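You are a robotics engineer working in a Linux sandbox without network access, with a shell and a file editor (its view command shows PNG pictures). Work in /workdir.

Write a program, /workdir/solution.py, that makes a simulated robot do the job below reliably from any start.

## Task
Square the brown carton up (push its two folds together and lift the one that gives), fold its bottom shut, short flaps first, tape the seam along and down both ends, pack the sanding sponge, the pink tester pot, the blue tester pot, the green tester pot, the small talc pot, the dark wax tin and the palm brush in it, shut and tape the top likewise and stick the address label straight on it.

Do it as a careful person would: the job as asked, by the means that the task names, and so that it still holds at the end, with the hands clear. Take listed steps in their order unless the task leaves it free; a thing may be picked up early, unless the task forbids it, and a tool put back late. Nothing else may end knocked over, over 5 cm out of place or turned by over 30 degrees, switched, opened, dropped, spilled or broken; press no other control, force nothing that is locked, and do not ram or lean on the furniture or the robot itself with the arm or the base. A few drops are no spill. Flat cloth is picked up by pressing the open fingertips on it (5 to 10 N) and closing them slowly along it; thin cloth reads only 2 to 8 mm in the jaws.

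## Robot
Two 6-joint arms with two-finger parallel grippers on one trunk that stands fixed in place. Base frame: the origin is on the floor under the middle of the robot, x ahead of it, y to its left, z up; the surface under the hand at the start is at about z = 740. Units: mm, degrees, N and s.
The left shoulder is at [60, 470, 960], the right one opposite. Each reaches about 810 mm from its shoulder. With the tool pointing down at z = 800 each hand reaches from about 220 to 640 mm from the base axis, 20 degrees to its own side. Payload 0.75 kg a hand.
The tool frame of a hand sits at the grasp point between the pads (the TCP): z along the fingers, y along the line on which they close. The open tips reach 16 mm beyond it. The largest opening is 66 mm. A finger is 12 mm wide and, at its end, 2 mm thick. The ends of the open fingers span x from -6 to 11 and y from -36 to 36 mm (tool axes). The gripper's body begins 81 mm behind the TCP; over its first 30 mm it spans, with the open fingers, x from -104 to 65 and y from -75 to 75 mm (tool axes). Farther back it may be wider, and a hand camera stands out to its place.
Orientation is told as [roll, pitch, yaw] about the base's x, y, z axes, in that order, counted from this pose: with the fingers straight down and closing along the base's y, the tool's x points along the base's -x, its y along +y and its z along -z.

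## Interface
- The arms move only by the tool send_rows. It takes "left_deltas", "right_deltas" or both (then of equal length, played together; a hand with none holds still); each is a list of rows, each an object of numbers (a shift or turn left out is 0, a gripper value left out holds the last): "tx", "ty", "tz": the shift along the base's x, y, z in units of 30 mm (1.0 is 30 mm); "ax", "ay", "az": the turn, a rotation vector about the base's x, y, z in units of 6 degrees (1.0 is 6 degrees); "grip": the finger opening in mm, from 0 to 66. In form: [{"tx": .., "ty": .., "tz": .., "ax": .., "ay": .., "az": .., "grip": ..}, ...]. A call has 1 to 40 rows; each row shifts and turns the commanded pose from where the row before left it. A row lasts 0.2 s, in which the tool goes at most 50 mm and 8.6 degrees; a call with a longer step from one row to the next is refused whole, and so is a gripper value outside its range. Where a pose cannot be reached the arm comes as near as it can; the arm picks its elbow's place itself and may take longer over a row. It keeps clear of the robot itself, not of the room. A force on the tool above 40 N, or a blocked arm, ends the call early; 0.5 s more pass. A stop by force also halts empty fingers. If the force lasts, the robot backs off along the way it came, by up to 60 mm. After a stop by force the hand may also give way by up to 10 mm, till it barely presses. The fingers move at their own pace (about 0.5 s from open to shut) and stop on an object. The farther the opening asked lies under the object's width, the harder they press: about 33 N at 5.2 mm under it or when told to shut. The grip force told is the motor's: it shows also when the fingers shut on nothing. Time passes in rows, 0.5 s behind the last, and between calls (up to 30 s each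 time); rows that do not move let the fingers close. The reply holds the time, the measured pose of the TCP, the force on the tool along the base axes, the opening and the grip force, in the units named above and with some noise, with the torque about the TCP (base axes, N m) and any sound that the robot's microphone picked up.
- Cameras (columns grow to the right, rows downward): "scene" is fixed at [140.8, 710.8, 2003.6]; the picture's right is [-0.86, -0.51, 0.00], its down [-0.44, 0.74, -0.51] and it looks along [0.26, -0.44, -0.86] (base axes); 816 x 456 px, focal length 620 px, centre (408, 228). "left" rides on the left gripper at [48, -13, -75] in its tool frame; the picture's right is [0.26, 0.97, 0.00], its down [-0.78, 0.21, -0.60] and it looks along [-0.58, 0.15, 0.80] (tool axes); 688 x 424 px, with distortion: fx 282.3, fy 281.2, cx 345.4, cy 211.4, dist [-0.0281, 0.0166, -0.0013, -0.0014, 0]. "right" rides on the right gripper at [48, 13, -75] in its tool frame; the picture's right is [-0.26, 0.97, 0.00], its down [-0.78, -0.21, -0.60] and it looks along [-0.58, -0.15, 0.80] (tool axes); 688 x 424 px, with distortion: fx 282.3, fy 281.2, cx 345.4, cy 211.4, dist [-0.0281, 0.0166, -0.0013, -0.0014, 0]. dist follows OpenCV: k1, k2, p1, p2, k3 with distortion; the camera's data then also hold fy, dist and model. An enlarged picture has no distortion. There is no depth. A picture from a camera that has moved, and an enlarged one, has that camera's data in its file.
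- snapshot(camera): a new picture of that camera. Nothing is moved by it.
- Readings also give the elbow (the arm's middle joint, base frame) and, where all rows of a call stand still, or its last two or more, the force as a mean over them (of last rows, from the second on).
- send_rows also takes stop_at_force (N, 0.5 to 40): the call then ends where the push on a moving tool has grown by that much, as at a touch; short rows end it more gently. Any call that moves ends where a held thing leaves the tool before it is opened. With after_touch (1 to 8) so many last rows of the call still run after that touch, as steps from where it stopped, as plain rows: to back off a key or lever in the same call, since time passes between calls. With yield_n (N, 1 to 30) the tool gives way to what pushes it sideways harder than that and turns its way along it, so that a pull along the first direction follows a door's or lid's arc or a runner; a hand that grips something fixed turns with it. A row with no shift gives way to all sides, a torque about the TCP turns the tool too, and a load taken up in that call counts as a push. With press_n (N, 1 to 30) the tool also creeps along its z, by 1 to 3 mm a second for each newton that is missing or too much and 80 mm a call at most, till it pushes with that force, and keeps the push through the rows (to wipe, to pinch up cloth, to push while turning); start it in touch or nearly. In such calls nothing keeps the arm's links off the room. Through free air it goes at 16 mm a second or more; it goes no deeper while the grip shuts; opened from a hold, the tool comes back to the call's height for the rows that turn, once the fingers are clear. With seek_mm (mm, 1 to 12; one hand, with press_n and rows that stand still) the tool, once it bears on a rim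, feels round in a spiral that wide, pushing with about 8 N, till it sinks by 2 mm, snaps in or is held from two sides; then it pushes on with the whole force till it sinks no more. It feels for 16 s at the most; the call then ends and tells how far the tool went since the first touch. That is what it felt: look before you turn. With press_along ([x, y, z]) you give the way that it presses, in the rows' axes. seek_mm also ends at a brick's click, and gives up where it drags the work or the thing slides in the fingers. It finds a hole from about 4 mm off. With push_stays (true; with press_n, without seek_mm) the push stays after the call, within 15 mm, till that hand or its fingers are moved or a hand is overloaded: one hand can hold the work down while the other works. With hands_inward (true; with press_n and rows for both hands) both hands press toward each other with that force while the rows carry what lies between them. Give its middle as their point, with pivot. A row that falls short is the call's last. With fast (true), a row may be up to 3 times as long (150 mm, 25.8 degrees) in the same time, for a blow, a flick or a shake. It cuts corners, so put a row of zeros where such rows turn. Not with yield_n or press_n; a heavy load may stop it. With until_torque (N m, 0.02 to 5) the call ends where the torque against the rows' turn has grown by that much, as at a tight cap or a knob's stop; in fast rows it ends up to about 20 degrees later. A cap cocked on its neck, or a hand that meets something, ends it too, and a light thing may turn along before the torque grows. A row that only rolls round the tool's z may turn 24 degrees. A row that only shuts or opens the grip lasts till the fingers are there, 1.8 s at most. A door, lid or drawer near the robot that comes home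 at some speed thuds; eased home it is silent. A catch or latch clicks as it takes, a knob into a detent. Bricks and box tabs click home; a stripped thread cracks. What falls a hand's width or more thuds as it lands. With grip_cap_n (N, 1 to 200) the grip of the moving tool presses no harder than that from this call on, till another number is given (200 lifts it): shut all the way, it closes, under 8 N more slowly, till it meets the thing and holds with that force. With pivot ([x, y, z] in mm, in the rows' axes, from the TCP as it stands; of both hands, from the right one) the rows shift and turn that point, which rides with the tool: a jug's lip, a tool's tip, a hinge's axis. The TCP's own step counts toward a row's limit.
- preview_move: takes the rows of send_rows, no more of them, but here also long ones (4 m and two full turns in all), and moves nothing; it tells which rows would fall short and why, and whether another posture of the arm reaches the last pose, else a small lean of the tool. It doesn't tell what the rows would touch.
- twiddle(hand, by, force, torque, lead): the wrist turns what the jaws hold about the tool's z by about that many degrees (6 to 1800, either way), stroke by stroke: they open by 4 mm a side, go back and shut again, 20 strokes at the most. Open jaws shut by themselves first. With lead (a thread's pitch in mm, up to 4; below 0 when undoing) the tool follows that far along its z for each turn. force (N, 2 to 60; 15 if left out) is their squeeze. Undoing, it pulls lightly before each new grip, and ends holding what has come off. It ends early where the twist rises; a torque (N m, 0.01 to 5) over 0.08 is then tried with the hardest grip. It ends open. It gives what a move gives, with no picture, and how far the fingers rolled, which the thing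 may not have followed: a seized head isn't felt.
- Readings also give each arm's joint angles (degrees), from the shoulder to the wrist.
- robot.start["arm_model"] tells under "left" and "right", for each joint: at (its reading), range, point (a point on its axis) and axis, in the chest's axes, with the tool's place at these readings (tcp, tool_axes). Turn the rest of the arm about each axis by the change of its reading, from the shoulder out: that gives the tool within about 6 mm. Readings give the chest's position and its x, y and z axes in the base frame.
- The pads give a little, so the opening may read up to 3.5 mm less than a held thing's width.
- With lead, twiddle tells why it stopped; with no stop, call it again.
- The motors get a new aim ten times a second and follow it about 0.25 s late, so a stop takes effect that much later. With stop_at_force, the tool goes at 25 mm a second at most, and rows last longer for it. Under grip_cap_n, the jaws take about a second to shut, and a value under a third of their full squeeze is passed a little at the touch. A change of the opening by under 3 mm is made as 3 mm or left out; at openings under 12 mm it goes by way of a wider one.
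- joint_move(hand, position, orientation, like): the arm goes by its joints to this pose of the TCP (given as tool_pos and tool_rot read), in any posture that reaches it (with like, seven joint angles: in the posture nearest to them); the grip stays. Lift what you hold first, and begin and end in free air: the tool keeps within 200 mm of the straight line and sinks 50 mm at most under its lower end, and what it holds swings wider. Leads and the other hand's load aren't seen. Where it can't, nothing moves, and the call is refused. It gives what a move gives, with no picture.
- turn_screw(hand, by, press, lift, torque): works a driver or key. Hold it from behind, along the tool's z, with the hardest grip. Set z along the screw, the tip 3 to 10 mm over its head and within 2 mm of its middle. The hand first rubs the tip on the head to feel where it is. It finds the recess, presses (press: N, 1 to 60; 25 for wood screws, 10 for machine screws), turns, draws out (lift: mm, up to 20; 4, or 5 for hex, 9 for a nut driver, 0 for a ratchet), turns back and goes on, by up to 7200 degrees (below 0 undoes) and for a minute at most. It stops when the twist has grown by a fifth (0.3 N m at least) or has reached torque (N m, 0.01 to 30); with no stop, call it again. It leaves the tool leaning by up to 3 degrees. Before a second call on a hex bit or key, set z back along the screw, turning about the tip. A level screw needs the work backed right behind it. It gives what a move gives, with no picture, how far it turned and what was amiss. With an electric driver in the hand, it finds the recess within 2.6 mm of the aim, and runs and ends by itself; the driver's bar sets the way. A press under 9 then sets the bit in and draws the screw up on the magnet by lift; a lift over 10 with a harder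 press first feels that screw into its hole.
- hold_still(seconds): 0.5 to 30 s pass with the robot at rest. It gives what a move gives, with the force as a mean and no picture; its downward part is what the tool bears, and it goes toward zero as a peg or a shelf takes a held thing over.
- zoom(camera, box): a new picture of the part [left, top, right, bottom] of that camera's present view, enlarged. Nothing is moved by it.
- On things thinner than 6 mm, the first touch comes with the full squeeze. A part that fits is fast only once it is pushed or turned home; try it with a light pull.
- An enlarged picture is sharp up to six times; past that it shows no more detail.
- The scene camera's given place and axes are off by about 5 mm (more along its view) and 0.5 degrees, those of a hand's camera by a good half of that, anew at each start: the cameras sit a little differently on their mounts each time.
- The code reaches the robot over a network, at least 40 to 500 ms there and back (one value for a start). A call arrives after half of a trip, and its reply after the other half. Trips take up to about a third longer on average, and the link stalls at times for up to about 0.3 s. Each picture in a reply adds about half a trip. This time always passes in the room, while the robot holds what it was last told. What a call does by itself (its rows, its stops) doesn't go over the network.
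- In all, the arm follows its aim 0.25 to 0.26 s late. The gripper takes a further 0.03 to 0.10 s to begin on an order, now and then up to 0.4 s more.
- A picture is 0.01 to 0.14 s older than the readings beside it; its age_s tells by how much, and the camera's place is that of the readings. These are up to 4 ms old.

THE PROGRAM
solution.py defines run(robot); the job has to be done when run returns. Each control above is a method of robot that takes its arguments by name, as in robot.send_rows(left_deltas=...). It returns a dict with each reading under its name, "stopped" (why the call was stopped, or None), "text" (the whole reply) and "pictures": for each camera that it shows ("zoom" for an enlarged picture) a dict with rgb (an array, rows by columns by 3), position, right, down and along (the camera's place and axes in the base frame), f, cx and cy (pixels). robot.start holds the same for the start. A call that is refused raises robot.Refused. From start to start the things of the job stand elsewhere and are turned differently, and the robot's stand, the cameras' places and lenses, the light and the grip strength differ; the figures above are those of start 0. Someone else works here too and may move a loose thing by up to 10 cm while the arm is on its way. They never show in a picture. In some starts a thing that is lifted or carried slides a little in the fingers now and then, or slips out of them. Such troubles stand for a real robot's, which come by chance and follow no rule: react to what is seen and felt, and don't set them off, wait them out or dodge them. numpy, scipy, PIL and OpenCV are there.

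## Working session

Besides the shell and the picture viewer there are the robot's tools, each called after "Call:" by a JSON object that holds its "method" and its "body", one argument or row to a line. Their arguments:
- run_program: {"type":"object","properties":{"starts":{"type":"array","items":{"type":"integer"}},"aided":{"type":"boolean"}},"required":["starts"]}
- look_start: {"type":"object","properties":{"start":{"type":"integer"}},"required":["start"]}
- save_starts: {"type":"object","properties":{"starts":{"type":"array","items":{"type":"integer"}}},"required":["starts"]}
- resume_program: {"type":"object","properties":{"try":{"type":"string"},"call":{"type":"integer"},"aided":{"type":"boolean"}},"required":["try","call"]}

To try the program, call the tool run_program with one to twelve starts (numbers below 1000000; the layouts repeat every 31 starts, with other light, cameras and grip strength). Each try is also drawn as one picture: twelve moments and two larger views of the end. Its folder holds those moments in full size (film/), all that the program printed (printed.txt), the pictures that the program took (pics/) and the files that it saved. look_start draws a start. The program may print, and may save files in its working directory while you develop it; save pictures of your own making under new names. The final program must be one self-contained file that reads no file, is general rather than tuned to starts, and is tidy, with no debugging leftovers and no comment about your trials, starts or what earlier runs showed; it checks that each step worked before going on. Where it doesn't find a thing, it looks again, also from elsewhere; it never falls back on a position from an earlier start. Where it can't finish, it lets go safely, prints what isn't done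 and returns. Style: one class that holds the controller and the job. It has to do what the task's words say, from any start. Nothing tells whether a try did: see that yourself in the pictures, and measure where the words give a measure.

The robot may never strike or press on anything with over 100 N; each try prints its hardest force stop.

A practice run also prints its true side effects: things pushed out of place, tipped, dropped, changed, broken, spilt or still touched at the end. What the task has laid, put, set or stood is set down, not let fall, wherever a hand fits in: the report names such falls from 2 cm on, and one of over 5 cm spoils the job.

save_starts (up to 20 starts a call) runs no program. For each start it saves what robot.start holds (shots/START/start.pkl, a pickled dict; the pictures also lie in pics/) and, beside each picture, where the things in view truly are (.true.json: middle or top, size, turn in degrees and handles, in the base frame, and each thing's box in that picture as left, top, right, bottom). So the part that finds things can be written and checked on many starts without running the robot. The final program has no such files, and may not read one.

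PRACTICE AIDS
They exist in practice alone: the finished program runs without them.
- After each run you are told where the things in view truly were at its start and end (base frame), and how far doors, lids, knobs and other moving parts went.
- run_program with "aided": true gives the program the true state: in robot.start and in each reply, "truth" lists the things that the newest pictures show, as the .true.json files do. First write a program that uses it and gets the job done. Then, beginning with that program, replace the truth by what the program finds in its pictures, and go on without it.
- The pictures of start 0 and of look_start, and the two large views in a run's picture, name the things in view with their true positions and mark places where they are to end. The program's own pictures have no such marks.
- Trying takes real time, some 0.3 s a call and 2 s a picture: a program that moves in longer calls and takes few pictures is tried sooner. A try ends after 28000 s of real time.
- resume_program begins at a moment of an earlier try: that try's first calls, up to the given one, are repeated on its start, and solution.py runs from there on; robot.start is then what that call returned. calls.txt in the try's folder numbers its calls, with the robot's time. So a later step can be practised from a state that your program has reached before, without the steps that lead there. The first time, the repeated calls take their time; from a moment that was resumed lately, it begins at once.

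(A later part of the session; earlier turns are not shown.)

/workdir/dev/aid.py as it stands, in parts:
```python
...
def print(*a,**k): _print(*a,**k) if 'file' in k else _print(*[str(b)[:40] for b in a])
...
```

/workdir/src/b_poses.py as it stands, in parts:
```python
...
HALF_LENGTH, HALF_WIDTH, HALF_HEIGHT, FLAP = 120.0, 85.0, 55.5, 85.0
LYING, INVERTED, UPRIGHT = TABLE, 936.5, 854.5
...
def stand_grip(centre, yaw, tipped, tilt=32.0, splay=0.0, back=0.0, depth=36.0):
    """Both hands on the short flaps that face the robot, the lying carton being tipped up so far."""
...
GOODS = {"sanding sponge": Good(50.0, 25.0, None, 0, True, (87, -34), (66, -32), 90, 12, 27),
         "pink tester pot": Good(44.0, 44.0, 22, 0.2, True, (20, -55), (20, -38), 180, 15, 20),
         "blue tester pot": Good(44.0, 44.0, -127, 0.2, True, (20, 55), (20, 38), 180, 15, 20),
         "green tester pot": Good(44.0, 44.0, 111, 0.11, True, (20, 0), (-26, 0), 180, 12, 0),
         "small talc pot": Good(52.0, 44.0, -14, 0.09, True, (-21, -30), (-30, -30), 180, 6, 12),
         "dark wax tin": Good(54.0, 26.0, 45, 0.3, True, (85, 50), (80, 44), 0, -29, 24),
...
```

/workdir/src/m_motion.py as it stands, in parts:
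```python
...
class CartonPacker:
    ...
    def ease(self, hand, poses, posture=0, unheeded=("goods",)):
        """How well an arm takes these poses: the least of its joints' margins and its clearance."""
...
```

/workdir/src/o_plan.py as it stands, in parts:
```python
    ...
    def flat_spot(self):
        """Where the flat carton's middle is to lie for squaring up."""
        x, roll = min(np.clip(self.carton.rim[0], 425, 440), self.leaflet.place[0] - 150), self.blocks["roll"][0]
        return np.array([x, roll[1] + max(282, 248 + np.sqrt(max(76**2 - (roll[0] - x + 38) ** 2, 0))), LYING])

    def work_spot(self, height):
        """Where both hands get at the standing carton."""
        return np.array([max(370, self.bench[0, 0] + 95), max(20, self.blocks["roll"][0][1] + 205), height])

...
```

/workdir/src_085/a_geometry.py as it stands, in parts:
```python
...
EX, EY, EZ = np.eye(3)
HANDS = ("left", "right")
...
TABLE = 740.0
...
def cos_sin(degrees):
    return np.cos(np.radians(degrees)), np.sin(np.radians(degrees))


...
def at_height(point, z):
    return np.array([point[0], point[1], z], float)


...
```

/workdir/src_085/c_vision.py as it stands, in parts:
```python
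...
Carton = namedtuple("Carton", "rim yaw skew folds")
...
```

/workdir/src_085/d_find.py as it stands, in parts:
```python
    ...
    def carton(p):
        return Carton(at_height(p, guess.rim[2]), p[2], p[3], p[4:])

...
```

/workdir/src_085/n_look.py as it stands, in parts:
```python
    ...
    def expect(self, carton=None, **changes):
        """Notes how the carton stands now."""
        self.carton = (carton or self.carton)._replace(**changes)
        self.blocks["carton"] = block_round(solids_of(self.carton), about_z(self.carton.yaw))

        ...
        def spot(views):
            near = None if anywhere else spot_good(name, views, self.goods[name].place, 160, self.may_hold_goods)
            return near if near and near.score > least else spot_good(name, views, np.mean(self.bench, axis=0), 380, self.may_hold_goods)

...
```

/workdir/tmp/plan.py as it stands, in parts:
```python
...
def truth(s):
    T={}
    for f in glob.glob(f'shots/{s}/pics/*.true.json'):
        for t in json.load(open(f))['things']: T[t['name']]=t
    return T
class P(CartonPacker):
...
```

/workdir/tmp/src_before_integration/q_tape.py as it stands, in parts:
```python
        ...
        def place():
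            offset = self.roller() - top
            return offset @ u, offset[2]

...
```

```bash
cd /workdir; cat src/m_motion.py src/r_turn.py
```

```text
class Mishap(Exception):
    """A step did not come off."""


class Blocked(Mishap):
    """The robot would not go where it was sent."""


class CartonPacker:
    """Controller and job."""

    def __init__(self, robot):
        self.robot = robot
        self.reading = robot.start
        self.errors = {"scene": np.zeros(6), "left": np.zeros(12), "right": np.zeros(12)}
        self.gains = {camera: np.ones(3) for camera in self.errors}
        self.way = {hand: np.zeros(6) for hand in HANDS}
        self.load = {hand: None for hand in HANDS}
        self.lever = {hand: np.zeros(3) for hand in HANDS}
        self.carried = {hand: [] for hand in HANDS}
        self.blocks = {"deck": DECK, "goods": upright_block(500 * EX, 0, 600, 900, 800), "back": upright_block(900 * EX, 0, 380, 900, 1030)}
        self.force = {hand: np.zeros(3) for hand in HANDS}
        self.goal, self.aim, self.sounds, self.doubts = {}, {}, [], []
        self.carton = self.gun = self.label = self.leaflet = self.bench = None
        self.gun_home = self.gun_rest = self.gun_hold = self.set_down = None
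        self.goods, self.gun_slant, self.taped = {}, 40, False
        for hand in HANDS:
            self.adopt(hand)
        self.overview = self.shot_in(robot.start, "scene")

    # ---- Readings and motion ----

    def read_angles(self, hand, reply):
        reading = reply if hand + "_tool_pos" in reply else self.reading
        tool = Rotation.from_euler("xyz", reading[hand + "_tool_rot"], degrees=True).as_matrix() @ DOWN
        tip = np.array(reading[hand + "_tool_pos"]) + tool[:, 2] * TIP
        told = np.delete(np.array(reading[hand + "_joint angles"], float), 2)
        exact = inverse(hand, (tip, tool), told)
        return exact if np.abs(exact - told).max() < 0.3 else told

    def angles(self, hand):
        return self.read_angles(hand, self.reading) + self.errors[hand][6:]

    def pose(self, hand):
        return forward(hand, self.angles(hand))

    def planned(self, hand):
        return forward(hand, self.goal[hand])

    def gap(self, hand):
        return self.reading[hand + "_finger_gap"]

    def command(self, hand):
        """The pose to ask for so that the soft arm comes to rest at its goal, pushing as wanted."""
        q = self.goal[hand]
        tip, tool = forward(hand, q)
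        torque = joint_torques(hand, q, self.force[hand], tip + tool @ self.lever[hand])
        if self.load[hand] is not None:
            weight, place = self.load[hand]
            torque += joint_torques(hand, q, EZ * weight, tip + tool @ place)
        asked = q - self.errors[hand][6:] + SAG + PLAY * self.way[hand] + np.degrees(torque / STIFFNESS)
        return forward(hand, np.clip(asked, LOWEST + 1.5, HIGHEST - 1.5))

    def adopt(self, hand):
        """Takes the place where the arm stands as its goal."""
        self.goal[hand] = self.angles(hand)
        self.aim[hand] = forward(hand, self.read_angles(hand, self.reading)) if self.reading.get("stopped") else self.command(hand)
        self.force[hand] = np.zeros(3)

    def send(self, rows, grips=None, **options):
        """Plays rows (six numbers each) for one hand or both; tells whether they ran through."""
        count = len(next(iter(rows.values())))
        for first in range(0, count, 40):
            deltas = {}
            for hand, own in rows.items():
                part = [dict(zip(("tx", "ty", "tz", "ax", "ay", "az"), map(float, row))) for row in own[first:first + 40]]
                if grips and hand in grips and first == 0:
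                    part[0]["grip"] = float(grips[hand])
                deltas[hand + "_deltas"] = part
            self.reading = self.robot.send_rows(**deltas, **options)
            for line in self.reading["text"].splitlines():
                if line.startswith("heard:"):
                    self.sounds += line[6:].replace(",", " ").split()
            if self.reading["stopped"] or "out of reach" in self.reading["text"]:
                for hand in rows:
                    self.adopt(hand)
                return False
        return True

    def follow(self, steps, grips=None, rest=0, patience=1, exact=False, **options):
        """Leads the arms through steps, each {hand: (joint angles, force)}.

        After a bump it goes on more slowly, as often as it has patience. Unless it is to be exact, it leaves out steps that it can't reach.
        """
        bumps = 0
        for _ in range(5):
            if self.send(self.rows_for(steps, rest, 1 + bumps), grips, **options) or "stop_at_force" in options:
                return
            if self.load["right"] is not None and self.gap("right") < 8:
                raise Mishap("the gun has slipped out of the hand")
            stop, gaps = self.reading["stopped"], [max(np.abs(q - self.goal[hand]).max() for hand, (q, _) in step.items()) for step in steps]
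            if not stop and gaps[-1] < 6:
                return
            if not stop and exact:
                break
            bumps += bool(stop) and "left the tool" not in stop
            if bumps > patience:
                raise Mishap(stop)
            steps = steps[min(np.argmin(gaps) + (0 if stop else 2), len(steps) - 1):]
        raise Blocked("an arm cannot get there")

    def rows_for(self, steps, rest, slowness):
        hands = [hand for hand in HANDS if hand in steps[0]]
        rows = {hand: [] for hand in hands}
        for step in steps:
            new = {}
            for hand in hands:
                q, self.force[hand] = step[hand]
                self.way[hand] = np.clip(self.way[hand] + (q - self.goal[hand]) / 0.3, -1, 1)
                self.goal[hand] = q
                aim = self.command(hand)
                new[hand], self.aim[hand] = row_between(self.aim[hand], aim), aim
            parts = int(slowness**2 * max(max(norm(row[:3]) / 1.6, norm(row[3:]) / 1.4) for row in new.values())) + slowness
            for hand in hands:
                rows[hand] += [new[hand] / parts] * parts
        return {hand: own + [np.zeros(6)] * rest for hand, own in rows.items()}

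    def move(self, *ways, step=25.0, grips=None, rest=0, **options):
        """Moves in straight lines through ways, each {hand: (tip, axes[, force to push with])}."""
        hands = [hand for hand in HANDS if any(hand in way for way in ways)]
        here = {hand: (*self.planned(hand), self.force[hand]) for hand in hands}
        q = {hand: self.goal[hand] for hand in hands}
        steps = []
        for way in ways:
            there = {hand: (*way[hand], np.zeros(3))[:3] if hand in way else here[hand] for hand in hands}
            count = max(max(norm(there[hand][0] - here[hand][0]) / step, norm(there[hand][2] - here[hand][2]) / min(step / 2, 4),
                            norm(turn_vector(there[hand][1] @ here[hand][1].T)) / min(7.0, 2 + step / 5)) for hand in hands)
            count = int(count) + 1
            for k in range(1, count + 1):
                steps.append({})
                for hand in hands:
                    pose = between(here[hand], there[hand], k / count)
                    q[hand] = inverse(hand, pose, q[hand])
                    steps[-1][hand] = (q[hand], pose[2])
            here = there
        self.follow(steps, grips, rest, **options)

    def shift(self, step=25.0, **by):
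        self.move({hand: shifted(self.planned(hand), vector) for hand, vector in by.items()}, step=step)

    def settle(self, *hands, tries=2, within=2.0):
        """Takes out what free arms still miss their goals by."""
        for _ in range(tries):
            step = {}
            for hand in hands:
                (tip, tool), (wanted_tip, wanted_tool), aim = self.pose(hand), self.planned(hand), self.aim[hand]
                if norm(tip - wanted_tip) > within or norm(turn_vector(tool @ wanted_tool.T)) > 1.0:
                    self.aim[hand] = (aim[0] + tip - wanted_tip, tool @ wanted_tool.T @ aim[1])
                    self.way[hand] = np.clip(self.way[hand] + (self.goal[hand] - self.angles(hand)) / 0.3, -1, 1)
                    step[hand] = (self.goal[hand], self.force[hand])
            if not step or not self.send(self.rows_for([step], 0, 1)):
                return

    def touch_down(self, way):
        """Lets the hands sink from just over these poses till they rest on the bench, which is then taken for their height."""
        self.move(*[shifted_way(way, 5 * EZ)] * 7, step=10, press_n=2, press_along=[0, 0, -1])
        for hand, pose in way.items():
            self.goal[hand], self.force[hand] = inverse(hand, pose, self.goal[hand]), -4 * EZ
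            self.aim[hand] = self.command(hand)

    def bear(self, hand, most):
        """Follows up a push, by so much at the most, till it meets something; tells how far that was."""
        direction, gone = self.force[hand] / max(norm(self.force[hand]), 1), 0.0
        for _ in range(4):
            given = min((self.pose(hand)[0] - self.planned(hand)[0]) @ direction, most - gone)
            if given < 3:
                break
            self.move({hand: (*shifted(self.planned(hand), direction * given), self.force[hand])}, step=4, rest=1)
            gone += given
        return gone

    def grip(self, cap=200, **openings):
        self.send({hand: [np.zeros(6)] * 3 for hand in openings}, openings, grip_cap_n=cap)

    def glide(self, *targets, grips=None):
        """Takes the arms straight through their joints' space to each of these sets of angles."""
        here, steps = {hand: self.goal[hand] for hand in targets[0]}, []
        for there in targets:
            count = int(max(np.abs(there[hand] - here[hand]).max() for hand in there) / 7.5) + 1
            steps += [{hand: (here[hand] + (there[hand] - here[hand]) * k / count, np.zeros(3)) for hand in there}
                      for k in range(1, count + 1)]
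            here = there
        self.follow(steps, grips, rest=1, exact=True)

    def clearances(self, angles):
        """How far the arms, at these angles, keep from each other and from each of the things around."""
        balls = {hand: arm_balls(hand, angles.get(hand, self.goal[hand]), self.carried[hand]) for hand in HANDS}
        (left, left_radii), (right, right_radii) = balls.values()
        centres, radii = (np.concatenate([balls[hand][k] for hand in angles]) for k in (0, 1))
        return {"arm": (np.linalg.norm(left[:, None] - right, axis=2) - left_radii[:, None] - right_radii).min(),
                **{name: (block_distance(centres, block) - radii).min() for name, block in self.blocks.items()}}

    def clearance(self, angles, *unheeded):
        return min(distance for name, distance in self.clearances(angles).items() if name not in unheeded)

    def ease(self, hand, poses, posture=0, unheeded=("goods",)):
        """How well an arm takes these poses: the least of its joints' margins and its clearance."""
        q = postures(hand, poses[0])[posture]
        least = np.inf
        for pose in poses:
            q = inverse(hand, pose, q)
            least = min(least, margin(q) + 10, 1.5 * (q[2] - 32), self.clearance({hand: q}, *unheeded))
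        return least

    def swing(self, poses, grips=None, posture=0):
        """Takes the hands through free air to poses, by a detour if need be."""
        start = {hand: self.goal[hand] for hand in poses}
        end = {hand: postures(hand, pose)[posture] for hand, pose in poses.items()}

        def aside(angles, lift, pull):
            moved = {}
            for hand, q in angles.items():
                tip, tool = forward(hand, q)
                home = unit(at_height(SHOULDER[hand] + 200 * EX - tip, 0) + EY * SIDE[OTHER[hand]])
                moved[hand] = np.clip(inverse(hand, (tip + lift * EZ + pull * home, tool), q), LOWEST + 6, HIGHEST - 6)
            return moved

        def distances(angles):
            return np.array(list(self.clearances(angles).values()))

        def room(route):
            return min((distances({hand: a[hand] + (b[hand] - a[hand]) * share for hand in a}) - wanted).min()
                       for a, b in zip([start] + route, route) for share in np.linspace(0.1, 1, 10))

        wanted = np.minimum(20.0, np.minimum(distances(start), distances(end)) - 3)
        routes = [[end]] + [[aside(start, lift, pull), aside(end, lift, pull), end]
                            for lift, pull in ((50, 0), (50, 70), (110, 40), (20, 150), (110, 140), (180, 100), (180, 220))]
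        route = next((route for route in routes if room(route) >= 0), None) or max(routes, key=room)
        self.dev_route(room(route), route, start, wanted)
        try:
            self.glide(*route, grips=grips)
        except Blocked:
            self.leave_way_to_robot(end)

    def hover_to_dab(self, point):
        way = dab(point + 60 * EZ)
        self.swing(way, {"left": 0}, posture=int(abs(postures("left", way["left"])[0][3]) > 90))

    def leave_way_to_robot(self, angles):
        """Has the robot find its own way to these joint angles, for one arm after the other."""
        for hand in list(angles) * 2:
            if hand in angles:
                self.goal[hand], before = angles[hand], self.goal[hand]
                tip, tool = aim = self.command(hand)
                try:
                    self.reading = self.robot.joint_move(
                        hand=hand, position=(tip - TIP * tool[:, 2]).tolist(), like=np.insert(angles[hand], 2, 0).tolist(),
                        orientation=Rotation.from_matrix(tool @ DOWN).as_euler("xyz", degrees=True).tolist())
                except self.robot.Refused:
                    self.goal[hand] = before
                    continue
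                self.aim[hand] = aim
                if self.reading["stopped"] or np.abs(self.angles(hand) - angles.pop(hand)).max() > 15:
                    self.adopt(hand)
                    raise Blocked("an arm has not got there")
        if angles:
            raise Blocked("there is no way there")

    # ---- Turning over ----

    def turn_over(self):
        """Takes two opposite corners between the open fingers, rolls the carton over and sets it on its bottom."""
        if self.carton.rim[2] == UPRIGHT:
            return
        spot, last = self.work_spot(UPRIGHT), -80.0
        high, down = at_height(spot, 950), at_height(spot, TABLE + 78)
        rim, yaw = self.approach(lambda rim, yaw: shifted_way(corner_pinch(rim - 74.5 * EZ, yaw - bearing(CORNER), 0, 35, off=65), 30 * EZ), 50)
        low, first = rim - 74.5 * EZ, yaw - bearing(CORNER)
        self.move(corner_pinch(low, first, 0, 25, off=45))
        self.settle(*HANDS)
        self.move(corner_pinch(low, first, 0, 25), corner_pinch(low, first, 0, 25, 14), step=6, rest=2)
        self.grip(12, left=40, right=40)
        self.dev_rep('pinched')
        self.set_down = self.lower_carton
        self.doubts = [{"rim": at_height(spot, INVERTED), "yaw": last + bearing(CORNER), "folds": np.full(4, 90.0)},
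                       {"rim": spot, "yaw": last - bearing(CORNER), "folds": np.zeros(4)}]
        self.move(corner_pinch(low + 25 * EZ, first, 0, 25, 14), step=10)
        self.move(corner_pinch(high, last, 0, 0, 14), step=10)
        self.dev_see('up')
        for roll in (60, 120, 180):
            self.move(corner_pinch(high, last, roll, 0, 14), step=15)
        self.dev_see('180')
        self.move(corner_pinch(high - 60 * EZ, last, 180, 25, 14), corner_pinch(down + 15 * EZ, last, 180, 32, 14), step=10)
        self.move(corner_pinch(down - 10 * EZ, last, 180, 32, 12), step=4)
        self.set_down = None
        self.dev_see('down')
        self.move(corner_pinch(down - 10 * EZ, last, 180, 32), grips=dict.fromkeys(HANDS, 54), grip_cap_n=200)
        self.move(corner_pinch(down, last, 180, 32, off=40), shifted_way(corner_pinch(down, last, 180, 45, off=75), 120 * EZ), step=15)
        self.expect(skew=90.0, **self.doubts[1])
        self.find_carton(self.doubts[0])
        if self.carton.rim[2] != UPRIGHT:
            raise Mishap("the carton is not on its bottom")
```

```bash
cd /workdir; cat src/s_pack.py src/d_find.py; cat tmp/plan.py; cat dev/dryall.sh
```

```text
    # ---- Packing ----

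    def spread_flaps(self):
        """Bends all four flaps of the upright carton outward to a funnel."""
        spot = self.carry_by_short_flaps()

        def both(fold, radius=50.0):
            return {hand: short_flap_grip(spot, -90, hand, fold, -20, radius) for hand in HANDS}

        self.move(both(-25), both(-50), step=10, rest=15)
        self.move(both(-24), step=10)
        self.grip(left=30, right=30)
        self.move(both(-24, 120), step=20)
        self.expect(folds=np.array([-24.0, -24.0, *self.carton.folds[2:]]))
        self.bend_long_flaps_out(55)

    def grasp_for(self, name, leans):
        """The left hand's best pose on one of the goods, with a lean among the given ones, and how easy it is."""
        good, found = GOODS[name], self.goods[name]

        def rated(turned, lean):
            tip = found.place - BITE * EZ + heading(turned) * (SPONGE_OFFSET if good.hue is None else 0)
            frame = tilted(heading(turned), heading(turned + 90), lean, 0, 1)
            fingers = tip + np.outer([-38, 38], frame[:, 1])
            room = min(self.room_at(fingers, name).min(), block_distance(fingers, self.blocks["carton"]).min() + 4)
            ease = self.ease("left", [backed((tip + 40 * EZ, frame), 60), (tip, frame)], 0, ("goods", "carton", "arm"))
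            body = self.clearance({"left": postures("left", (tip, frame))[0]}, "goods", "arm")
            return 0.5 * min(ease, 50) + 2 * min(room, 20) - 0.5 * abs(lean - leans[0]) + 3 * min(ease - 20, body, 0), ease, (tip, frame)

        turns = (found.yaw, found.yaw + 180) if good.hue is None else range(0, 360, 15)
        return max((rated(turned, lean) for turned in turns for lean in leans), key=lambda rating: rating[0])[1:]

    def pick(self, name, leans):
        """Lifts one of the goods with the left hand; gives its foot as seen from the fingertips."""
        good, confirmed = GOODS[name], False
        for _ in range(3):
            known, (_, grasp) = self.goods[name], self.grasp_for(name, leans)
            if margin(postures("left", grasp)[0]) < 0:
                raise Mishap(f"the {name} is out of reach")
            self.swing({"left": backed(shifted(grasp, 40 * EZ), 40)}, {"left": 66})
            self.move({"left": shifted(grasp, 42 * EZ)})
            seen = spot_good(name, [self.view("left")], known.place, 60, self.may_hold_goods)
            self.dev_found(name, seen)
            clear = norm(seen.place - known.place) < 22 and seen.score > 0.2
            if clear or confirmed:
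                break
            self.shift(left=50 * EZ)
            self.find_good(name)
            confirmed = norm(self.goods[name].place - known.place) < 8
        else:
            raise Mishap(f"the {name} is not where it seems to be")
        across, off = grasp[1][:, 1], (seen.place - known.place) * clear
        off = off if grasp[1][2, 2] < -0.85 else across * (off @ across)
        grasp, self.goods[name] = shifted(grasp, off), known._replace(place=known.place + off)
        self.move({"left": shifted(grasp, 27 * EZ)})
        self.settle("left")
        self.move({"left": grasp}, step=10)
        self.settle("left", tries=1)
        self.grip(18, left=0)
        tip, tool = self.pose("left")
        hold = tool.T @ (at_height(self.goods[name].place, TABLE) - tip) * [1, 0, 1]
        self.carried["left"] = [np.array([[*(hold + tool.T @ EZ * good.height / 2), 54.0 if good.hue is None else 36.0]])]
        self.set_down = lambda: self.put_down(name, grasp)
        self.shift(left=110 * EZ)
        self.dev_rep(name, 'left')
        self.check_held(name)
        return hold

    def check_held(self, name):
        if self.gap("left") < 0.55 * GOODS[name].width:
            self.unburden()
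            self.find_good(name)
            raise Mishap(f"the {name} is not in the hand")

    def put_down(self, name, grasp):
        """Stands what the left hand holds on the bench, with the hand at this pose."""
        self.swing({"left": shifted(grasp, 90 * EZ)})
        self.move({"left": shifted(grasp, 14 * EZ)}, step=15)
        self.settle("left")
        self.move({"left": shifted(grasp, -2 * EZ)}, step=4, rest=1)
        self.grip(left=GOODS[name].width + 10)
        self.unburden()
        self.move({"left": shifted(grasp, 35 * EZ)}, {"left": backed(shifted(grasp, 60 * EZ), 40)}, step=12)

    def draw_nearer(self, name):
        """Slides one of the goods toward the left shoulder under the fingertips."""
        top = self.goods[name].place
        pull = unit(at_height(SHOULDER["left"] - top, 0))
        self.hover_to_dab(top)
        self.move(dab(top + 10 * EZ), step=15)
        self.settle("left", tries=1)
        self.move(dab(top - 2 * EZ, 5), dab(top - 2 * EZ + 70 * pull, 5), dab(top + 70 * pull + 90 * EZ), step=8)
        self.find_good(name)

    def relocate(self, name):
        """Moves one of the goods to a free place that the left hand reaches well."""
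        leans = (10, -10, 25, -25, 38, -38, 50, -50)
        if GOODS[name].hue is None and self.grasp_for(name, leans)[0] < -8:
            self.draw_nearer(name)
        self.pick(name, leans)
        found, (tip, frame) = self.goods[name], shifted(self.planned("left"), -110 * EZ)
        places = np.array([(x, y, found.place[2]) for x in np.arange(max(self.bench[0, 0] + 45, 235), self.bench[1, 0] - 75, 12)
                           for y in np.arange(self.bench[1, 1] - 500, self.bench[1, 1] - 25, 12)])
        options = []
        for spin in range(0, 360, 30):
            parts = discs(name, Found(places, found.yaw + spin, 0))
            room = np.min([np.minimum(self.room_at(middles, name), 3 * (self.out_of_the_way(middles) - radius) + 20 + radius) - radius
                           for middles, radius in parts], axis=0)
            worth = np.minimum(room, 34) - 0.05 * np.abs(np.linalg.norm((places - SHOULDER["left"])[:, :2], axis=1) - 340)
            for k in np.argsort(-worth)[:40:5]:
                pose = (places[k] + about_z(spin) @ (tip - found.place), about_z(spin) @ frame)
                fingers = pose[0] + np.outer([-1, 1], pose[1][:, 1]) * (GOODS[name].width / 2 + 10)
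                ease = self.ease("left", [shifted(pose, 90 * EZ), pose], 0, ("goods", "arm"))
                options.append((worth[k] + 0.1 * min(ease, 50) + 3 * min(ease - 20, 0) + 2 * min(self.room_at(fingers, name).min() - 15, 0),
                                Found(places[k], found.yaw + spin, found.score), pose))
        _, self.goods[name], pose = max(options, key=lambda option: option[0])
        self.dev_log('relocate', name, found.place, self.goods[name].place, _)
        self.put_down(name, pose)

    def pack(self, name):
        good = GOODS[name]
        leans = good.lean + np.array([0, -10, 10])
        if self.grasp_for(name, leans)[0] < 14:
            self.relocate(name)
        hold = self.pick(name, leans)
        self.find_carton(hands=("right",))
        rim, yaw = self.carton[:2]
        u, v = level_axes(yaw)
        camera, across = level_axes(yaw + good.camera)
        inward = across * (-1 if (good.place[0] * u + good.place[1] * v) @ across > 0 else 1)
        frame = tilted(camera, inward, good.lean, good.tilt, 1)

        def at(place, height):
            foot = at_height(rim + place[0] * u + place[1] * v, FLOOR + good.width / 2 * cos_sin(good.tilt)[1] + height)
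            return {"left": (foot - frame @ hold, frame)}

        homeward = unit(at_height(SHOULDER["left"] - rim, 0))
        above = {"left": (at_height(at(good.entry, 110)["left"][0], 1000), turn(np.cross(EZ, homeward) * 15) @ frame)}
        self.swing(above)
        self.check_held(name)
        self.move(at(good.entry, 110), at(good.entry, 60), step=18)
        self.settle("left", tries=1)
        self.move(at(good.entry, 7), step=10)
        self.move(at(good.place, 6), at(good.place, 1), step=6)
        self.dev_rep('placed', 'left')
        self.grip(left=good.width + 8)
        self.unburden()
        del self.goods[name]
        self.move({"left": backed(at(good.place, 4)["left"], 30)}, step=8)
        self.move(at(good.entry, 110), above, step=18)
        self.dev_contents()

    def gather(self):
        """Pushes the tall goods together in the carton's middle with the open fingers."""
        self.find_carton(hands=("right",))
        u, v = level_axes(self.carton.yaw)

        def at(along, z, lean):
            return {"left": (at_height(self.carton.rim + along * u, z), tilted(u, v, lean, 0, -1))}

        self.swing(at(-10, 990, -15), {"left": 58})
        self.move(at(-30, 890, 0), at(-80, 825, 24), step=18)
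        self.settle("left", tries=1)
        self.move(at(-84, 768, 26), at(-46, 768, 8), at(-56, 775, 12), step=7)
        self.move(at(-45, 830, 5), at(-30, 890, 0), at(-10, 990, -15), step=18)
        self.dev_contents()
        self.find_carton()


def ramp(values, low, high):
    return np.clip((values - low) / (high - low), 0, 1)


def hued(plan, hue, strength):
    """How well each point of a plan has a hue (0 is reddish, 110 green, -130 blue) of at least some strength."""
    red, green, blue = np.moveaxis(plan / (plan.mean(axis=-1, keepdims=True) + 1e-3), -1, 0)
    a, b = red - green, (red + green) / 2 - blue
    return ramp(np.hypot(a, b), strength / 2, strength) * ramp(np.abs(wrap(np.degrees(np.arctan2(b, a)) - hue)), 22, 10)


def lightness(plan):
    """A plan's brightness, with broad shadows taken out."""
    light = plan.mean(axis=-1)
    return light / np.clip(cv2.medianBlur((light * 100).clip(0, 255).astype(np.uint8), 61) / 100, 0.5, 1).astype(np.float32)


def saturation(plan):
    return np.ptp(plan, axis=-1) / (plan.mean(axis=-1) + 1e-3)


def whiteness(plan):
    return ramp(lightness(plan), 1.2, 1.5) * ramp(saturation(plan), 0.3, 0.2)


def cover(image, extent, shape, yaw=0.0):
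    """The mean of a plan's image over shape(along, across), laid at each of its points."""
    grid = np.arange(-extent, extent + 1, PLAN_STEP)
    c, s = cos_sin(yaw)
    kernel = shape(grid[:, None] * c + grid * s, grid * c - grid[:, None] * s).astype(np.float32)
    return cv2.filter2D(image.astype(np.float32), -1, kernel / kernel.sum(), borderType=cv2.BORDER_REPLICATE)


def disc(image, inner, outer):
    return cover(image, 60, lambda a, b: (np.hypot(a, b) >= inner) & (np.hypot(a, b) < outer))


def border(image, length, width, inner, outer, yaw):
    """The mean over a band that runs round a rectangle, from inner to outer beyond its edge."""
    def band(a, b):
        beyond = np.maximum(np.abs(a) - length / 2, np.abs(b) - width / 2)
        return (beyond >= inner) & (beyond < outer)

    return cover(image, 2 * int(np.hypot(length, width) / 4 + outer + 2), band, yaw)


Found = namedtuple("Found", "place yaw score")


def best_of(points, score, yaws=(0.0,)):
    """The point of a plan and the yaw at which score(yaw) is highest."""
    maps = [score(yaw) for yaw in yaws]
    k = np.argmax([image.max() for image in maps])
    return Found(points[np.unravel_index(np.argmax(maps[k]), maps[k].shape)], float(yaws[k]), float(maps[k].max()))


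def spot_good(name, views, middle, half, allowed):
    """One of the goods, by its top; allowed(points) tells where it can be."""
    good = GOODS[name]
    points, plan = ground_plan(views, middle, half, TABLE + good.height)
    white, free = whiteness(plan), allowed(points)
    if good.hue is None:
        bluish = np.clip((plan[..., 2] - plan[..., 0]) / (plan.mean(axis=-1) + 1e-3), -0.04, 0.08) * 4
        plain = free * ramp(disc(ramp(saturation(plan), 0.15, 0.3), 0, 24), 0.3, 0.1)

        def sponge(yaw):
            ends, sides = (cover(bluish, 54, lambda a, b: (np.abs(np.abs(a) - 35) < 8) & (np.abs(b) < 22), yaw + k) for k in (0, 90))
            return plain * (border(white, 50, 50, -10, 0, yaw) - border(white, 50, 50, 0, 10, yaw) + ends - sides)

        return best_of(points, sponge, np.arange(-90, 90, 6))
    own, radius = hued(plan, good.hue, good.strength), good.width / 2
    if good.banded:
        top, needs = np.maximum(own, white), ramp(disc(own, 0, radius), 0, 0.25) * ramp(disc(white, 0, radius), -0.05, 0.15)
    else:
        top, needs = own, ramp(disc(white, 0, radius), 0.25, 0.1)
    return best_of(points, lambda _: free * needs * (disc(top, 0, radius) - disc(top, radius, radius + 9)))


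def discs(name, found):
    """Middles and radii of discs that cover one of the goods."""
    if GOODS[name].hue is None:
        return [(found.place + side * 22 * heading(found.yaw), 32.0) for side in (-1, 1)]
    return [(found.place, GOODS[name].width / 2)]


def spot_label(views, middle, half, yaw=0.0):
    """The label, lying level at the height of the middle and turned by less than 30 degrees from the yaw."""
    points, plan = ground_plan(views, middle, half, middle[2])
    light, size = np.log(plan.min(axis=-1) + 0.2), (2 * LABEL_HALF, 76)
    pale = ramp(saturation(plan), 0.4, 0.25)

    def score(yaw):
        return (border(light, *size, -6, 0, yaw) - border(light, *size, 0, 6, yaw)) * ramp(border(pale, *size, -38, 0, yaw), 0.4, 0.8)

    return best_of(points, score, yaw + np.arange(-30, 31, 1.5))


def spot_leaflet(views, middle, half):
    """The middle of the leaflet's lower edge."""
    points, plan = ground_plan(views, middle, half + 260, TABLE)
    white = whiteness(plan)

    def foot(yaw):
        on = cover(white, 260, lambda a, b: (a > 0) & (a < 20) & (np.abs(b) < 210), yaw)
        return on - cover(white, 260, lambda a, b: (np.abs(a) < 20) & (np.abs(b) < 250) & ((a < 0) | (np.abs(b) > 210)), yaw)

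    return best_of(points, lambda yaw: foot(yaw) * (np.abs(points - middle)[..., :2].max(axis=-1) < half), np.arange(-12, 13, 2))


def gun_solids(roller, frame):
    """The gun's roll and handle."""
    return [roller + solid @ frame.T for solid in (cylinder(GUN_ROLL - 25 * EZ, 53.6, 50.0), cuboid(GUN_HANDLE, 64 * EX, 9.2 * EY, 16 * EZ))]


def spot_gun(views, middle, half):
    """The gun's roller as it lies, by the red of its hub and handle."""
    points, plan = ground_plan(views, middle, half, ROLLER_HEIGHT + 25)
    red = hued(plan, 25, 0.3)
    ahead, aside = (GUN_HANDLE - GUN_ROLL)[:2]
    hub = disc(red, 0, 36) - disc(red, 42, 54)
    place, yaw, score = best_of(points, lambda yaw: (hub + cover(red, 200, lambda a, b: (np.abs(a - ahead) < 60) & (np.abs(b - aside) < 12), yaw)) / 2,
                                np.arange(-180, 180, 4))
    return fit_gun(views, place, yaw)._replace(score=score)


def fit_gun(views, roll, yaw):
    def roller(p):
        return at_height(p, ROLLER_HEIGHT) - about_z(p[2]) @ GUN_ROLL

    def stage(p):
        return [Sight(view, gun_solids(roller(p), about_z(p[2])), brownness) for view in views]

    values, shares = max((fit(stage, [*roll[:2], yaw + by], [8, 8, 5], (14, 10, 6, 3, 3)) for by in (-8, 0, 8)), key=lambda pair: pair[1].sum())
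    return Found(roller(values), values[2], shares.max())


def seek_carton(views, guess, radius, turns=(0,)):
    """The carton, shifted and turned to where it best covers what is brown."""
    height = guess.rim[2] + (HALF_WIDTH * cos_sin(guess.skew)[1] if guess.rim[2] == LYING else 0)
    turned = [guess._replace(yaw=guess.yaw + by) for by in turns]
    sought = [seek([Sight(view, solids_of(carton), None) for view in views], looks_brown, height, radius, radius / 12) for carton in turned]
    best = np.argmax([score for _, score in sought])
    return turned[best]._replace(rim=guess.rim + sought[best][0])


def fit_carton(views, guess):
    """The carton as it best fits the views, and the share of its outline that fits."""
    def carton(p):
        return Carton(at_height(p, guess.rim[2]), p[2], p[3], p[4:])

    lying = guess.rim[2] == LYING
    spread = [15, 15, 6, 3 if not lying else 10 if guess.skew > 10 else 0.5] + [0 if lying else 12] * 4
    values, shares = fit(lambda p: [Sight(view, solids_of(carton(p)), brownness) for view in views],
                         [*guess.rim[:2], guess.yaw, guess.skew, *guess.folds], spread, (40, 30, 20, 12, 6, 3, 3))
    return carton(values), float(np.mean(np.sort(shares)[len(shares) // 3:]))


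def likeliest(views, cartons):
    """The number of the carton that covers most brown and least else in the views; the first has the benefit of a doubt."""
    scores = -600.0 * np.sign(np.arange(len(cartons)))
    for view in views:
        light = view.rgb.sum(axis=-1)
        evidence = np.where(brownness(view.rgb) > 0.11, 1.0, -3.0 * (light > 0.7 * np.median(light[light > 30])))
        scale = view.f / norm(cartons[0].rim - view.eye)
        scores += [evidence[silhouette(view, solids_of(carton)) > 0].sum() / scale**2 for carton in cartons]
    return int(np.argmax(scores))


def tape_seen(views, carton):
    """How much more orange than the card beside it the seam is, and the middle of either end; nan for what no view shows."""
    top, (u, v) = carton.rim + 3.5 * EZ, level_axes(carton.yaw)
    faces = [(EZ, top + np.outer(np.linspace(-110, 110, 12), u))]
    faces += [(end * u, top + end * CORNER[0] * u - np.outer(np.linspace(14, 36, 6), EZ)) for end in (-1, 1)]
    found = []
    for normal, points in faces:
        gains = []
        for view in views:
            strip, *beside = (brownness(sample(view.rgb, project(view, points + aside * v))) for aside in (0, -55, 55))
            shown = np.minimum(strip, np.max(beside, axis=0)) > 0.08
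            if unit(view.eye - points[0]) @ normal > 0.2 and shown.mean() > 0.6:
                gains.append(np.median((strip - np.max(beside, axis=0))[shown]))
        found.append(max(gains, default=np.nan))
    return np.array(found)
import sys,glob,time; sys.path.insert(0,'dev')
exec(open('dev/V.py').read().split('def draw')[0].replace('[a-l]','[a-y]')); import json
def truth(s):
    T={}
    for f in glob.glob(f'shots/{s}/pics/*.true.json'):
        for t in json.load(open(f))['things']: T[t['name']]=t
    return T
class P(CartonPacker):
    def __init__(s,S):
        T=truth(S); s.goal={h:postures(h,(np.array([280.0,-SIDE[h]*620,1090.0]),axes(leaning(EX,15),-EX)))[0] for h in HANDS}; s.carried={h:[] for h in HANDS}; s.gun_hold=None; s.gun_slant=40
        s.blocks={"deck":DECK}; G=np.array(T['red tape gun']['centre'],float) if 'red tape gun' in T else at_height(T['address label']['centre'],769)+[-58,139,0]
        s.note_gun(Found(at_height(G+[141,-45,0],771),2,1)); roll=s.blocks['roll'][0]
        s.label=Found(np.array(T['address label']['centre'],float),0,1); s.blocks["feeder"]=upright_block(s.label.place+25*EX,0,65,60,815)
        foot=at_height(G+[170,550,0],TABLE); slope=about_y(27); s.leaflet=Found(foot,0,1)
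        s.bench=np.array([[roll[0]-248,roll[1]+50],[foot[0],roll[1]+820]]); s.blocks["leaflet"]=(foot+slope@[100,290,150],slope,np.array([100,500,150.0]))
        s.blocks["sill"]=upright_block(roll+427*EX,0,200,1200,815); s.blocks["back"]=upright_block(roll+517*EX,0,200,1200,2000)
        s.goods={k:Found(at_height(T[k]['centre'],TABLE+GOODS[k].height),T[k]['yaw'],1) for k in GOODS if k in T}
        i=T['brown carton inside']; u,v=level_axes(i['yaw']); s.expect(Carton(at_height(np.array(i['top'])+49.5*v+85*u,LYING),i['yaw'],2,np.zeros(4))); s.G=G; s.has='red tape gun' in T
    def dev_log(s,*a): s.said=a
if __name__=='__main__':
  for S in range(20):
    p=P(S); t=time.time(); n=[k.split()[0] for k in p.goods if min(p.out_of_the_way(m[None])[0]-r for m,r in discs(k,p.goods[k]))<0]
    out=[S,p.has,p.G[:2],'flat',p.carton.rim[:2].round(),p.flat_spot()[:2].round(),n]
    p.goods={}
    for H in (INVERTED,UPRIGHT): sp,yaw=p.taping_spot(H); out.append(np.round(p.said[1:]))
    p.expect(Carton(sp,yaw,90,np.full(4,90.))); p.label_plan(); print(*out,np.round([*p.said[1],p.said[2]]),round(time.time()-t,1))
#!/bin/bash
[ -z "$NORUN" ] && echo "$@" | tr ' ' '\n' | xargs -P 2 -I{} sh -c 'python3 dev/fake.py {} > tmp/dry{}.txt 2>&1'
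for s in "$@"; do echo "#$s $(sed 's/[0-9.]* [0-9]* [a-z ]*; //g' tmp/dry$s.txt | grep -v "reloc\|'stand'\|taped\|tape seen\|tilt\|label seen" | sed -e 's/\[.persist., .persist.,//; s/\(\.[0-9]\)[0-9]*/\1/g; s/taping spot/ts/; s/label plan/lp/; s/  */ /g; s/calls.*//' | tr '\n' '|' | cut -c1-400)"; done
```

```bash
cd /workdir; cat > tmp/st.py <<'E'
exec(open('tmp/plan.py').read().split("if __name__")[0])
for S in range(20):
    p=P(S); spot=p.flat_spot(); T=truth(S)
    odd={k.split()[0]:np.round(f.place[:2]-p.G[:2]) for k,f in p.goods.items() if f.place[1]-p.G[1]<480}
    miss=[k for k in GOODS if k not in T]
    rim=at_height(spot+[-6,-20,0],LYING); up=(HALF_WIDTH+4.5)*EZ
    p.expect(Carton(rim,-88.,88.,np.zeros(4)))
    out=[]
    nearest=[p.bench[0, 0] + 95, p.blocks["roll"][0][1] + 205, INVERTED]
    spots = [np.maximum(p.work_spot(INVERTED) - [back, aside, 0], nearest) for back in (0, 20, 40) for aside in (0, 20, 40)]
    def tipping(rim, yaw, tilt, spot):
        for tipped in range(0, 91, 15):
            share, (c, s) = tipped / 90, cos_sin(tipped)
            middle = at_height(rim + (spot - rim) * share, TABLE + 140 * s + 88 * c + 25)
            yield stand_grip(middle, yaw + (-90 - yaw) * share, tipped, tilt, 20 * share)
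    def worth(tilt,spot):
        ways = [stand_grip(p.carton.rim + up, p.carton.yaw, 0, tilt), *tipping(*p.carton[:2], tilt, spot)]
        return min(20, *(p.ease(hand, [way[hand] for way in ways], 0, ("goods", "carton", "arm")) for hand in HANDS))
    print(S,p.G[:2],'flat',spot[:2].round(),'leaf',p.leaflet.place[0],[int(max(worth(t,s) for s in spots)) for t in (32,36,40,44,48,52)],odd,miss)
E
python3 tmp/st.py; grep -h " tilt [0-9][0-9] \[" runs/08[3-6]_start*/log.txt | awk '{print $3}' | sort | uniq -c; for r in runs/08[2-6]_start*; do echo "$r $(grep -h -m1 ' tilt [0-9][0-9] \[' $r/log.txt | cut -c1-60) | $(awk '/=== 2/{p=1} /=== 3/{p=0} p&&/ find /' $r/log.txt | tail -1 | sed 's/.*|//')"; done
```

```text
0 [ 513. -322.] flat [440. -29.] leaf 683.0 [-7, 4, 15, 6, -4, -22] {} []
1 [ 378. -373.] flat [398. -56.] leaf 548.0 [-16, -13, -12, -10, -7, -4] {} []
2 [ 393. -373.] flat [413. -56.] leaf 563.0 [-16, -6, 2, 4, 7, 10] {} []
3 [ 413. -272.] flat [425.  37.] leaf 583.0 [-14, -3, 7, 16, 19, 17] {'green': array([-173.,  353.])} []
4 [ 386. -324.] flat [406.  -7.] leaf 556.0 [-16, -6, -4, -2, 0, 3] {'blue': array([161., 475.])} []
5 [ 439. -227.] flat [425.  66.] leaf 609.0 [-14, -3, 7, 16, 19, 17] {} []
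6 [ 389. -378.] flat [409. -61.] leaf 559.0 [-16, -6, -1, 0, 3, 6] {} []
7 [ 414. -171.] flat [425. 137.] leaf 584.0 [-14, -3, 7, 16, 19, 15] {} []
8 [ 414. -221.] flat [425.  87.] leaf 584.0 [-14, -3, 7, 16, 19, 17] {} []
9 [ 460. -230.] flat [431.  63.] leaf 630.0 [-12, -1, 10, 20, 19, 15] {} []
10 [ 474. -282.] flat [425.  11.] leaf 644.0 [-14, -3, 7, 16, 17, 13] {} []
11 [ 472. -327.] flat [425. -34.] leaf 642.0 [-14, -3, 7, 16, 17, 13] {} []
12 [ 486. -223.] flat [440.  70.] leaf 656.0 [-7, 3, 15, 18, 14, 10] {} []
13 [ 514. -221.] flat [440.  72.] leaf 684.0 [-7, 4, 14, 5, -6, -22] {} []
14 [ 464. -221.] flat [440.  72.] leaf 634.0 [-7, 4, 15, 20, 18, 15] {} []
15 [ 486. -233.] flat [431.  60.] leaf 656.0 [-12, 0, 10, 18, 14, 10] {} []
16 [ 461. -326.] flat [440. -33.] leaf 631.0 [-7, 4, 15, 20, 19, 15] {} []
17 [ 429. -275.] flat [425.  18.] leaf 599.0 [-14, -3, 7, 16, 19, 17] {} []
18 [ 415. -329.] flat [425. -22.] leaf 585.0 [-14, -3, 7, 16, 19, 17] {} ['pink tester pot']
19 [ 343. -274.] flat [363.  43.] leaf 513.0 [-49, -48, -47, -45, -42, -35] {'green': array([199., 208.])} []
      2 40
      8 44
      4 48
      9 52
runs/082_start0  | 
runs/082_start11  | 
runs/082_start13  |  [389.  22. 881.] yaw -90 V- tilt 0 th 91 lb-8 rb-8
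runs/082_start19  |  [372.  11. 881.] yaw -88 V- tilt 0 th 79 bb25 lb-6 rb-8
runs/082_start3  | 
runs/082_start4  |  [370.  20. 882.] yaw -88 V- tilt 0 th 86 lb-4
runs/082_start6  |  [428.  -6. 881.] yaw -107 V- tilt 0 th 85 fb16 lb-22 rb-3
runs/082_start9  | 
runs/083_start0  |  [379.  19. 881.] yaw -90 V- tilt 0 th 87 lb-6 rb-4
runs/083_start11  |  [386.  16. 881.] yaw -89 V- tilt 0 th 87 lb-7 rb-5
runs/083_start13  |  [385.  19. 881.] yaw -89 V- tilt 0 th 88 lb-6 rb-7
runs/083_start19  |  [370.  20. 881.] yaw -90 V- tilt 0 th 87 bb25 lb-6 rb-7
runs/083_start3  |  [386.  22. 881.] yaw -88 V- tilt 0 th 88 lb-7 rb-6
runs/083_start4  |  [357.  18. 881.] yaw -90 V- tilt 0 th 88 rb-5
runs/083_start6  |  [358.  20. 881.] yaw -91 V- tilt 0 th 86 rb-3
runs/083_start9  |  [368.  21. 881.] yaw -89 V- tilt 0 th 88 lb-6 rb-7
runs/084_start1  |  [368.  18. 881.] yaw -92 V- tilt 0 th 88 lb-7 rb-6
runs/084_start10  |  [365.  16. 881.] yaw -91 V- tilt 0 th 87 lb-7 rb-5
runs/084_start12  | 
runs/084_start14  |  [372.  20. 881.] yaw -88 V- tilt 0 th 88 lb-7 rb-6
runs/084_start15  |  [369.  20. 881.] yaw -92 V- tilt 0 th 90 lb-6 rb-7
runs/084_start16  |  [376.  23. 881.] yaw -87 V- tilt 0 th 87 lb-8 rb-6
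runs/084_start17  |  [398. -56. 903.] yaw -93 V- tilt 12 th 80 bb19 lb-9 rb-5
runs/084_start18  |  [361.  21. 881.] yaw -89 V- tilt 0 th 87 lb-6 rb-5
runs/084_start2  |  [361.  21. 881.] yaw -89 V- tilt 0 th 86 lb-7 rb-7
runs/084_start5  |  [363.  19. 881.] yaw -90 V- tilt 0 th 87 lb-6 rb-7
runs/084_start7  |  [365.  44. 881.] yaw -90 V- tilt 0 th 87 lb-7 rb-6
runs/084_start8  |  [373.  21. 881.] yaw -90 V- tilt 0 th 89 lb-6 rb-7
runs/085_start1  194 tilt 44 [350.   20.  936.5] 20 |  [353.  19. 881.] yaw -90 V- tilt 0 th 88 lb-7 rb-6
runs/085_start10  180 tilt 44 [350.   20.  936.5] 20 |  [353.  16. 881.] yaw -92 V- tilt 0 th 87 lb-7 rb-6
runs/085_start12  162 tilt 48 [342.4   0.  936.5] 18.74 |  [337.   0. 881.] yaw -91 V- tilt 0 th 88 lb-7 rb-5
runs/085_start14  200 tilt 44 [350.   20.  936.5] 20 |  [352.  19. 881.] yaw -89 V- tilt 0 th 88 lb-6 rb-8
runs/085_start15  185 tilt 44 [350.   20.  936.5] 20 |  [343.  20. 881.] yaw -90 V- tilt 0 th 89 lb-4 rb-7
runs/085_start16  212 tilt 44 [350.   20.  936.5] 20 |  [355.  20. 881.] yaw -88 V- tilt 0 th 89 lb-7 rb-7
runs/085_start17  207 tilt 52 [370.    0.  936.5] 6.22 |  [372.  -2. 881.] yaw -88 V- tilt 0 th 88 bb24 lb-8 rb-7
runs/085_start18  177 tilt 48 [330.   20.  936.5] 18.51 |  [323.  21. 881.] yaw -89 V- tilt 0 th 86 lb-5 rb-5
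runs/085_start2  213 tilt 52 [370.   20.  936.5] -3.65 |  [360.  26. 881.] yaw -88 V- tilt 0 th 90 bb3 lb-5 rb-6
runs/085_start5  188 tilt 48 [350.   20.  936.5] 15.73 |  [346.  20. 881.] yaw -90 V- tilt 0 th 87 lb-6 rb-6
runs/085_start7  218 tilt 52 [330.   47.1 936.5] 13.42 |  [325.  46. 881.] yaw -90 V- tilt 0 th 88 lb-6 rb-6
runs/085_start8  228 tilt 52 [350.   20.  936.5] 9.52 |  [348.  23. 881.] yaw -90 V- tilt 0 th 89 lb-6 rb-7
runs/086_start10  177 tilt 44 [350.   20.  936.5] 20 |  [353.  16. 881.] yaw -91 V- tilt 0 th 87 lb-7 rb-6
runs/086_start12  159 tilt 48 [343.2   0.  936.5] 18.61 |  [336.   0. 881.] yaw -90 V- tilt 0 th 88 lb-7 rb-5
runs/086_start15  184 tilt 44 [350.   20.  936.5] 20 |  [349.  21. 881.] yaw -90 V- tilt 0 th 89 lb-5 rb-7
runs/086_start17  207 tilt 52 [370.    0.  936.5] -0.15 |  [369.   2. 881.] yaw -88 V- tilt 0 th 88 bb22 lb-7 rb-7
runs/086_start2  205 tilt 52 [370.    0.  936.5] 1.11 |  [374.  -2. 881.] yaw -91 V- tilt 0 th 89 bb23 lb-6
runs/086_start31  163 tilt 40 [386.3   0.  936.5] 18.12 |  [380.   2. 881.] yaw -89 V- tilt 0 th 89 lb-5 rb-6
runs/086_start34  231 tilt 52 [330.   20.  936.5] 16.38 |  [329.  19. 881.] yaw -90 V- tilt 0 th 90 bb23 lb-6 rb-6
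runs/086_start35  220 tilt 52 [330.    0.  936.5] 17.01 |  [329.   0. 881.] yaw -89 V- tilt 0 th 89 lb-6 rb-6
runs/086_start40  182 tilt 52 [350.   20.  936.5] 9.53 |  [401.  95. 881.] yaw -49 V- tilt 0 th 85 bb21 rb-7
runs/086_start44  205 tilt 40 [392.3   0.  936.5] 14.77 |  [389.   3. 881.] yaw -89 V- tilt 0 th 87 lb-7 rb-6
runs/086_start50  | 
runs/086_start7  197 tilt 44 [330.   46.2 936.5] 20 |  [322.  46. 881.] yaw -89 V- tilt 0 th 88 lb-6 rb-6
```

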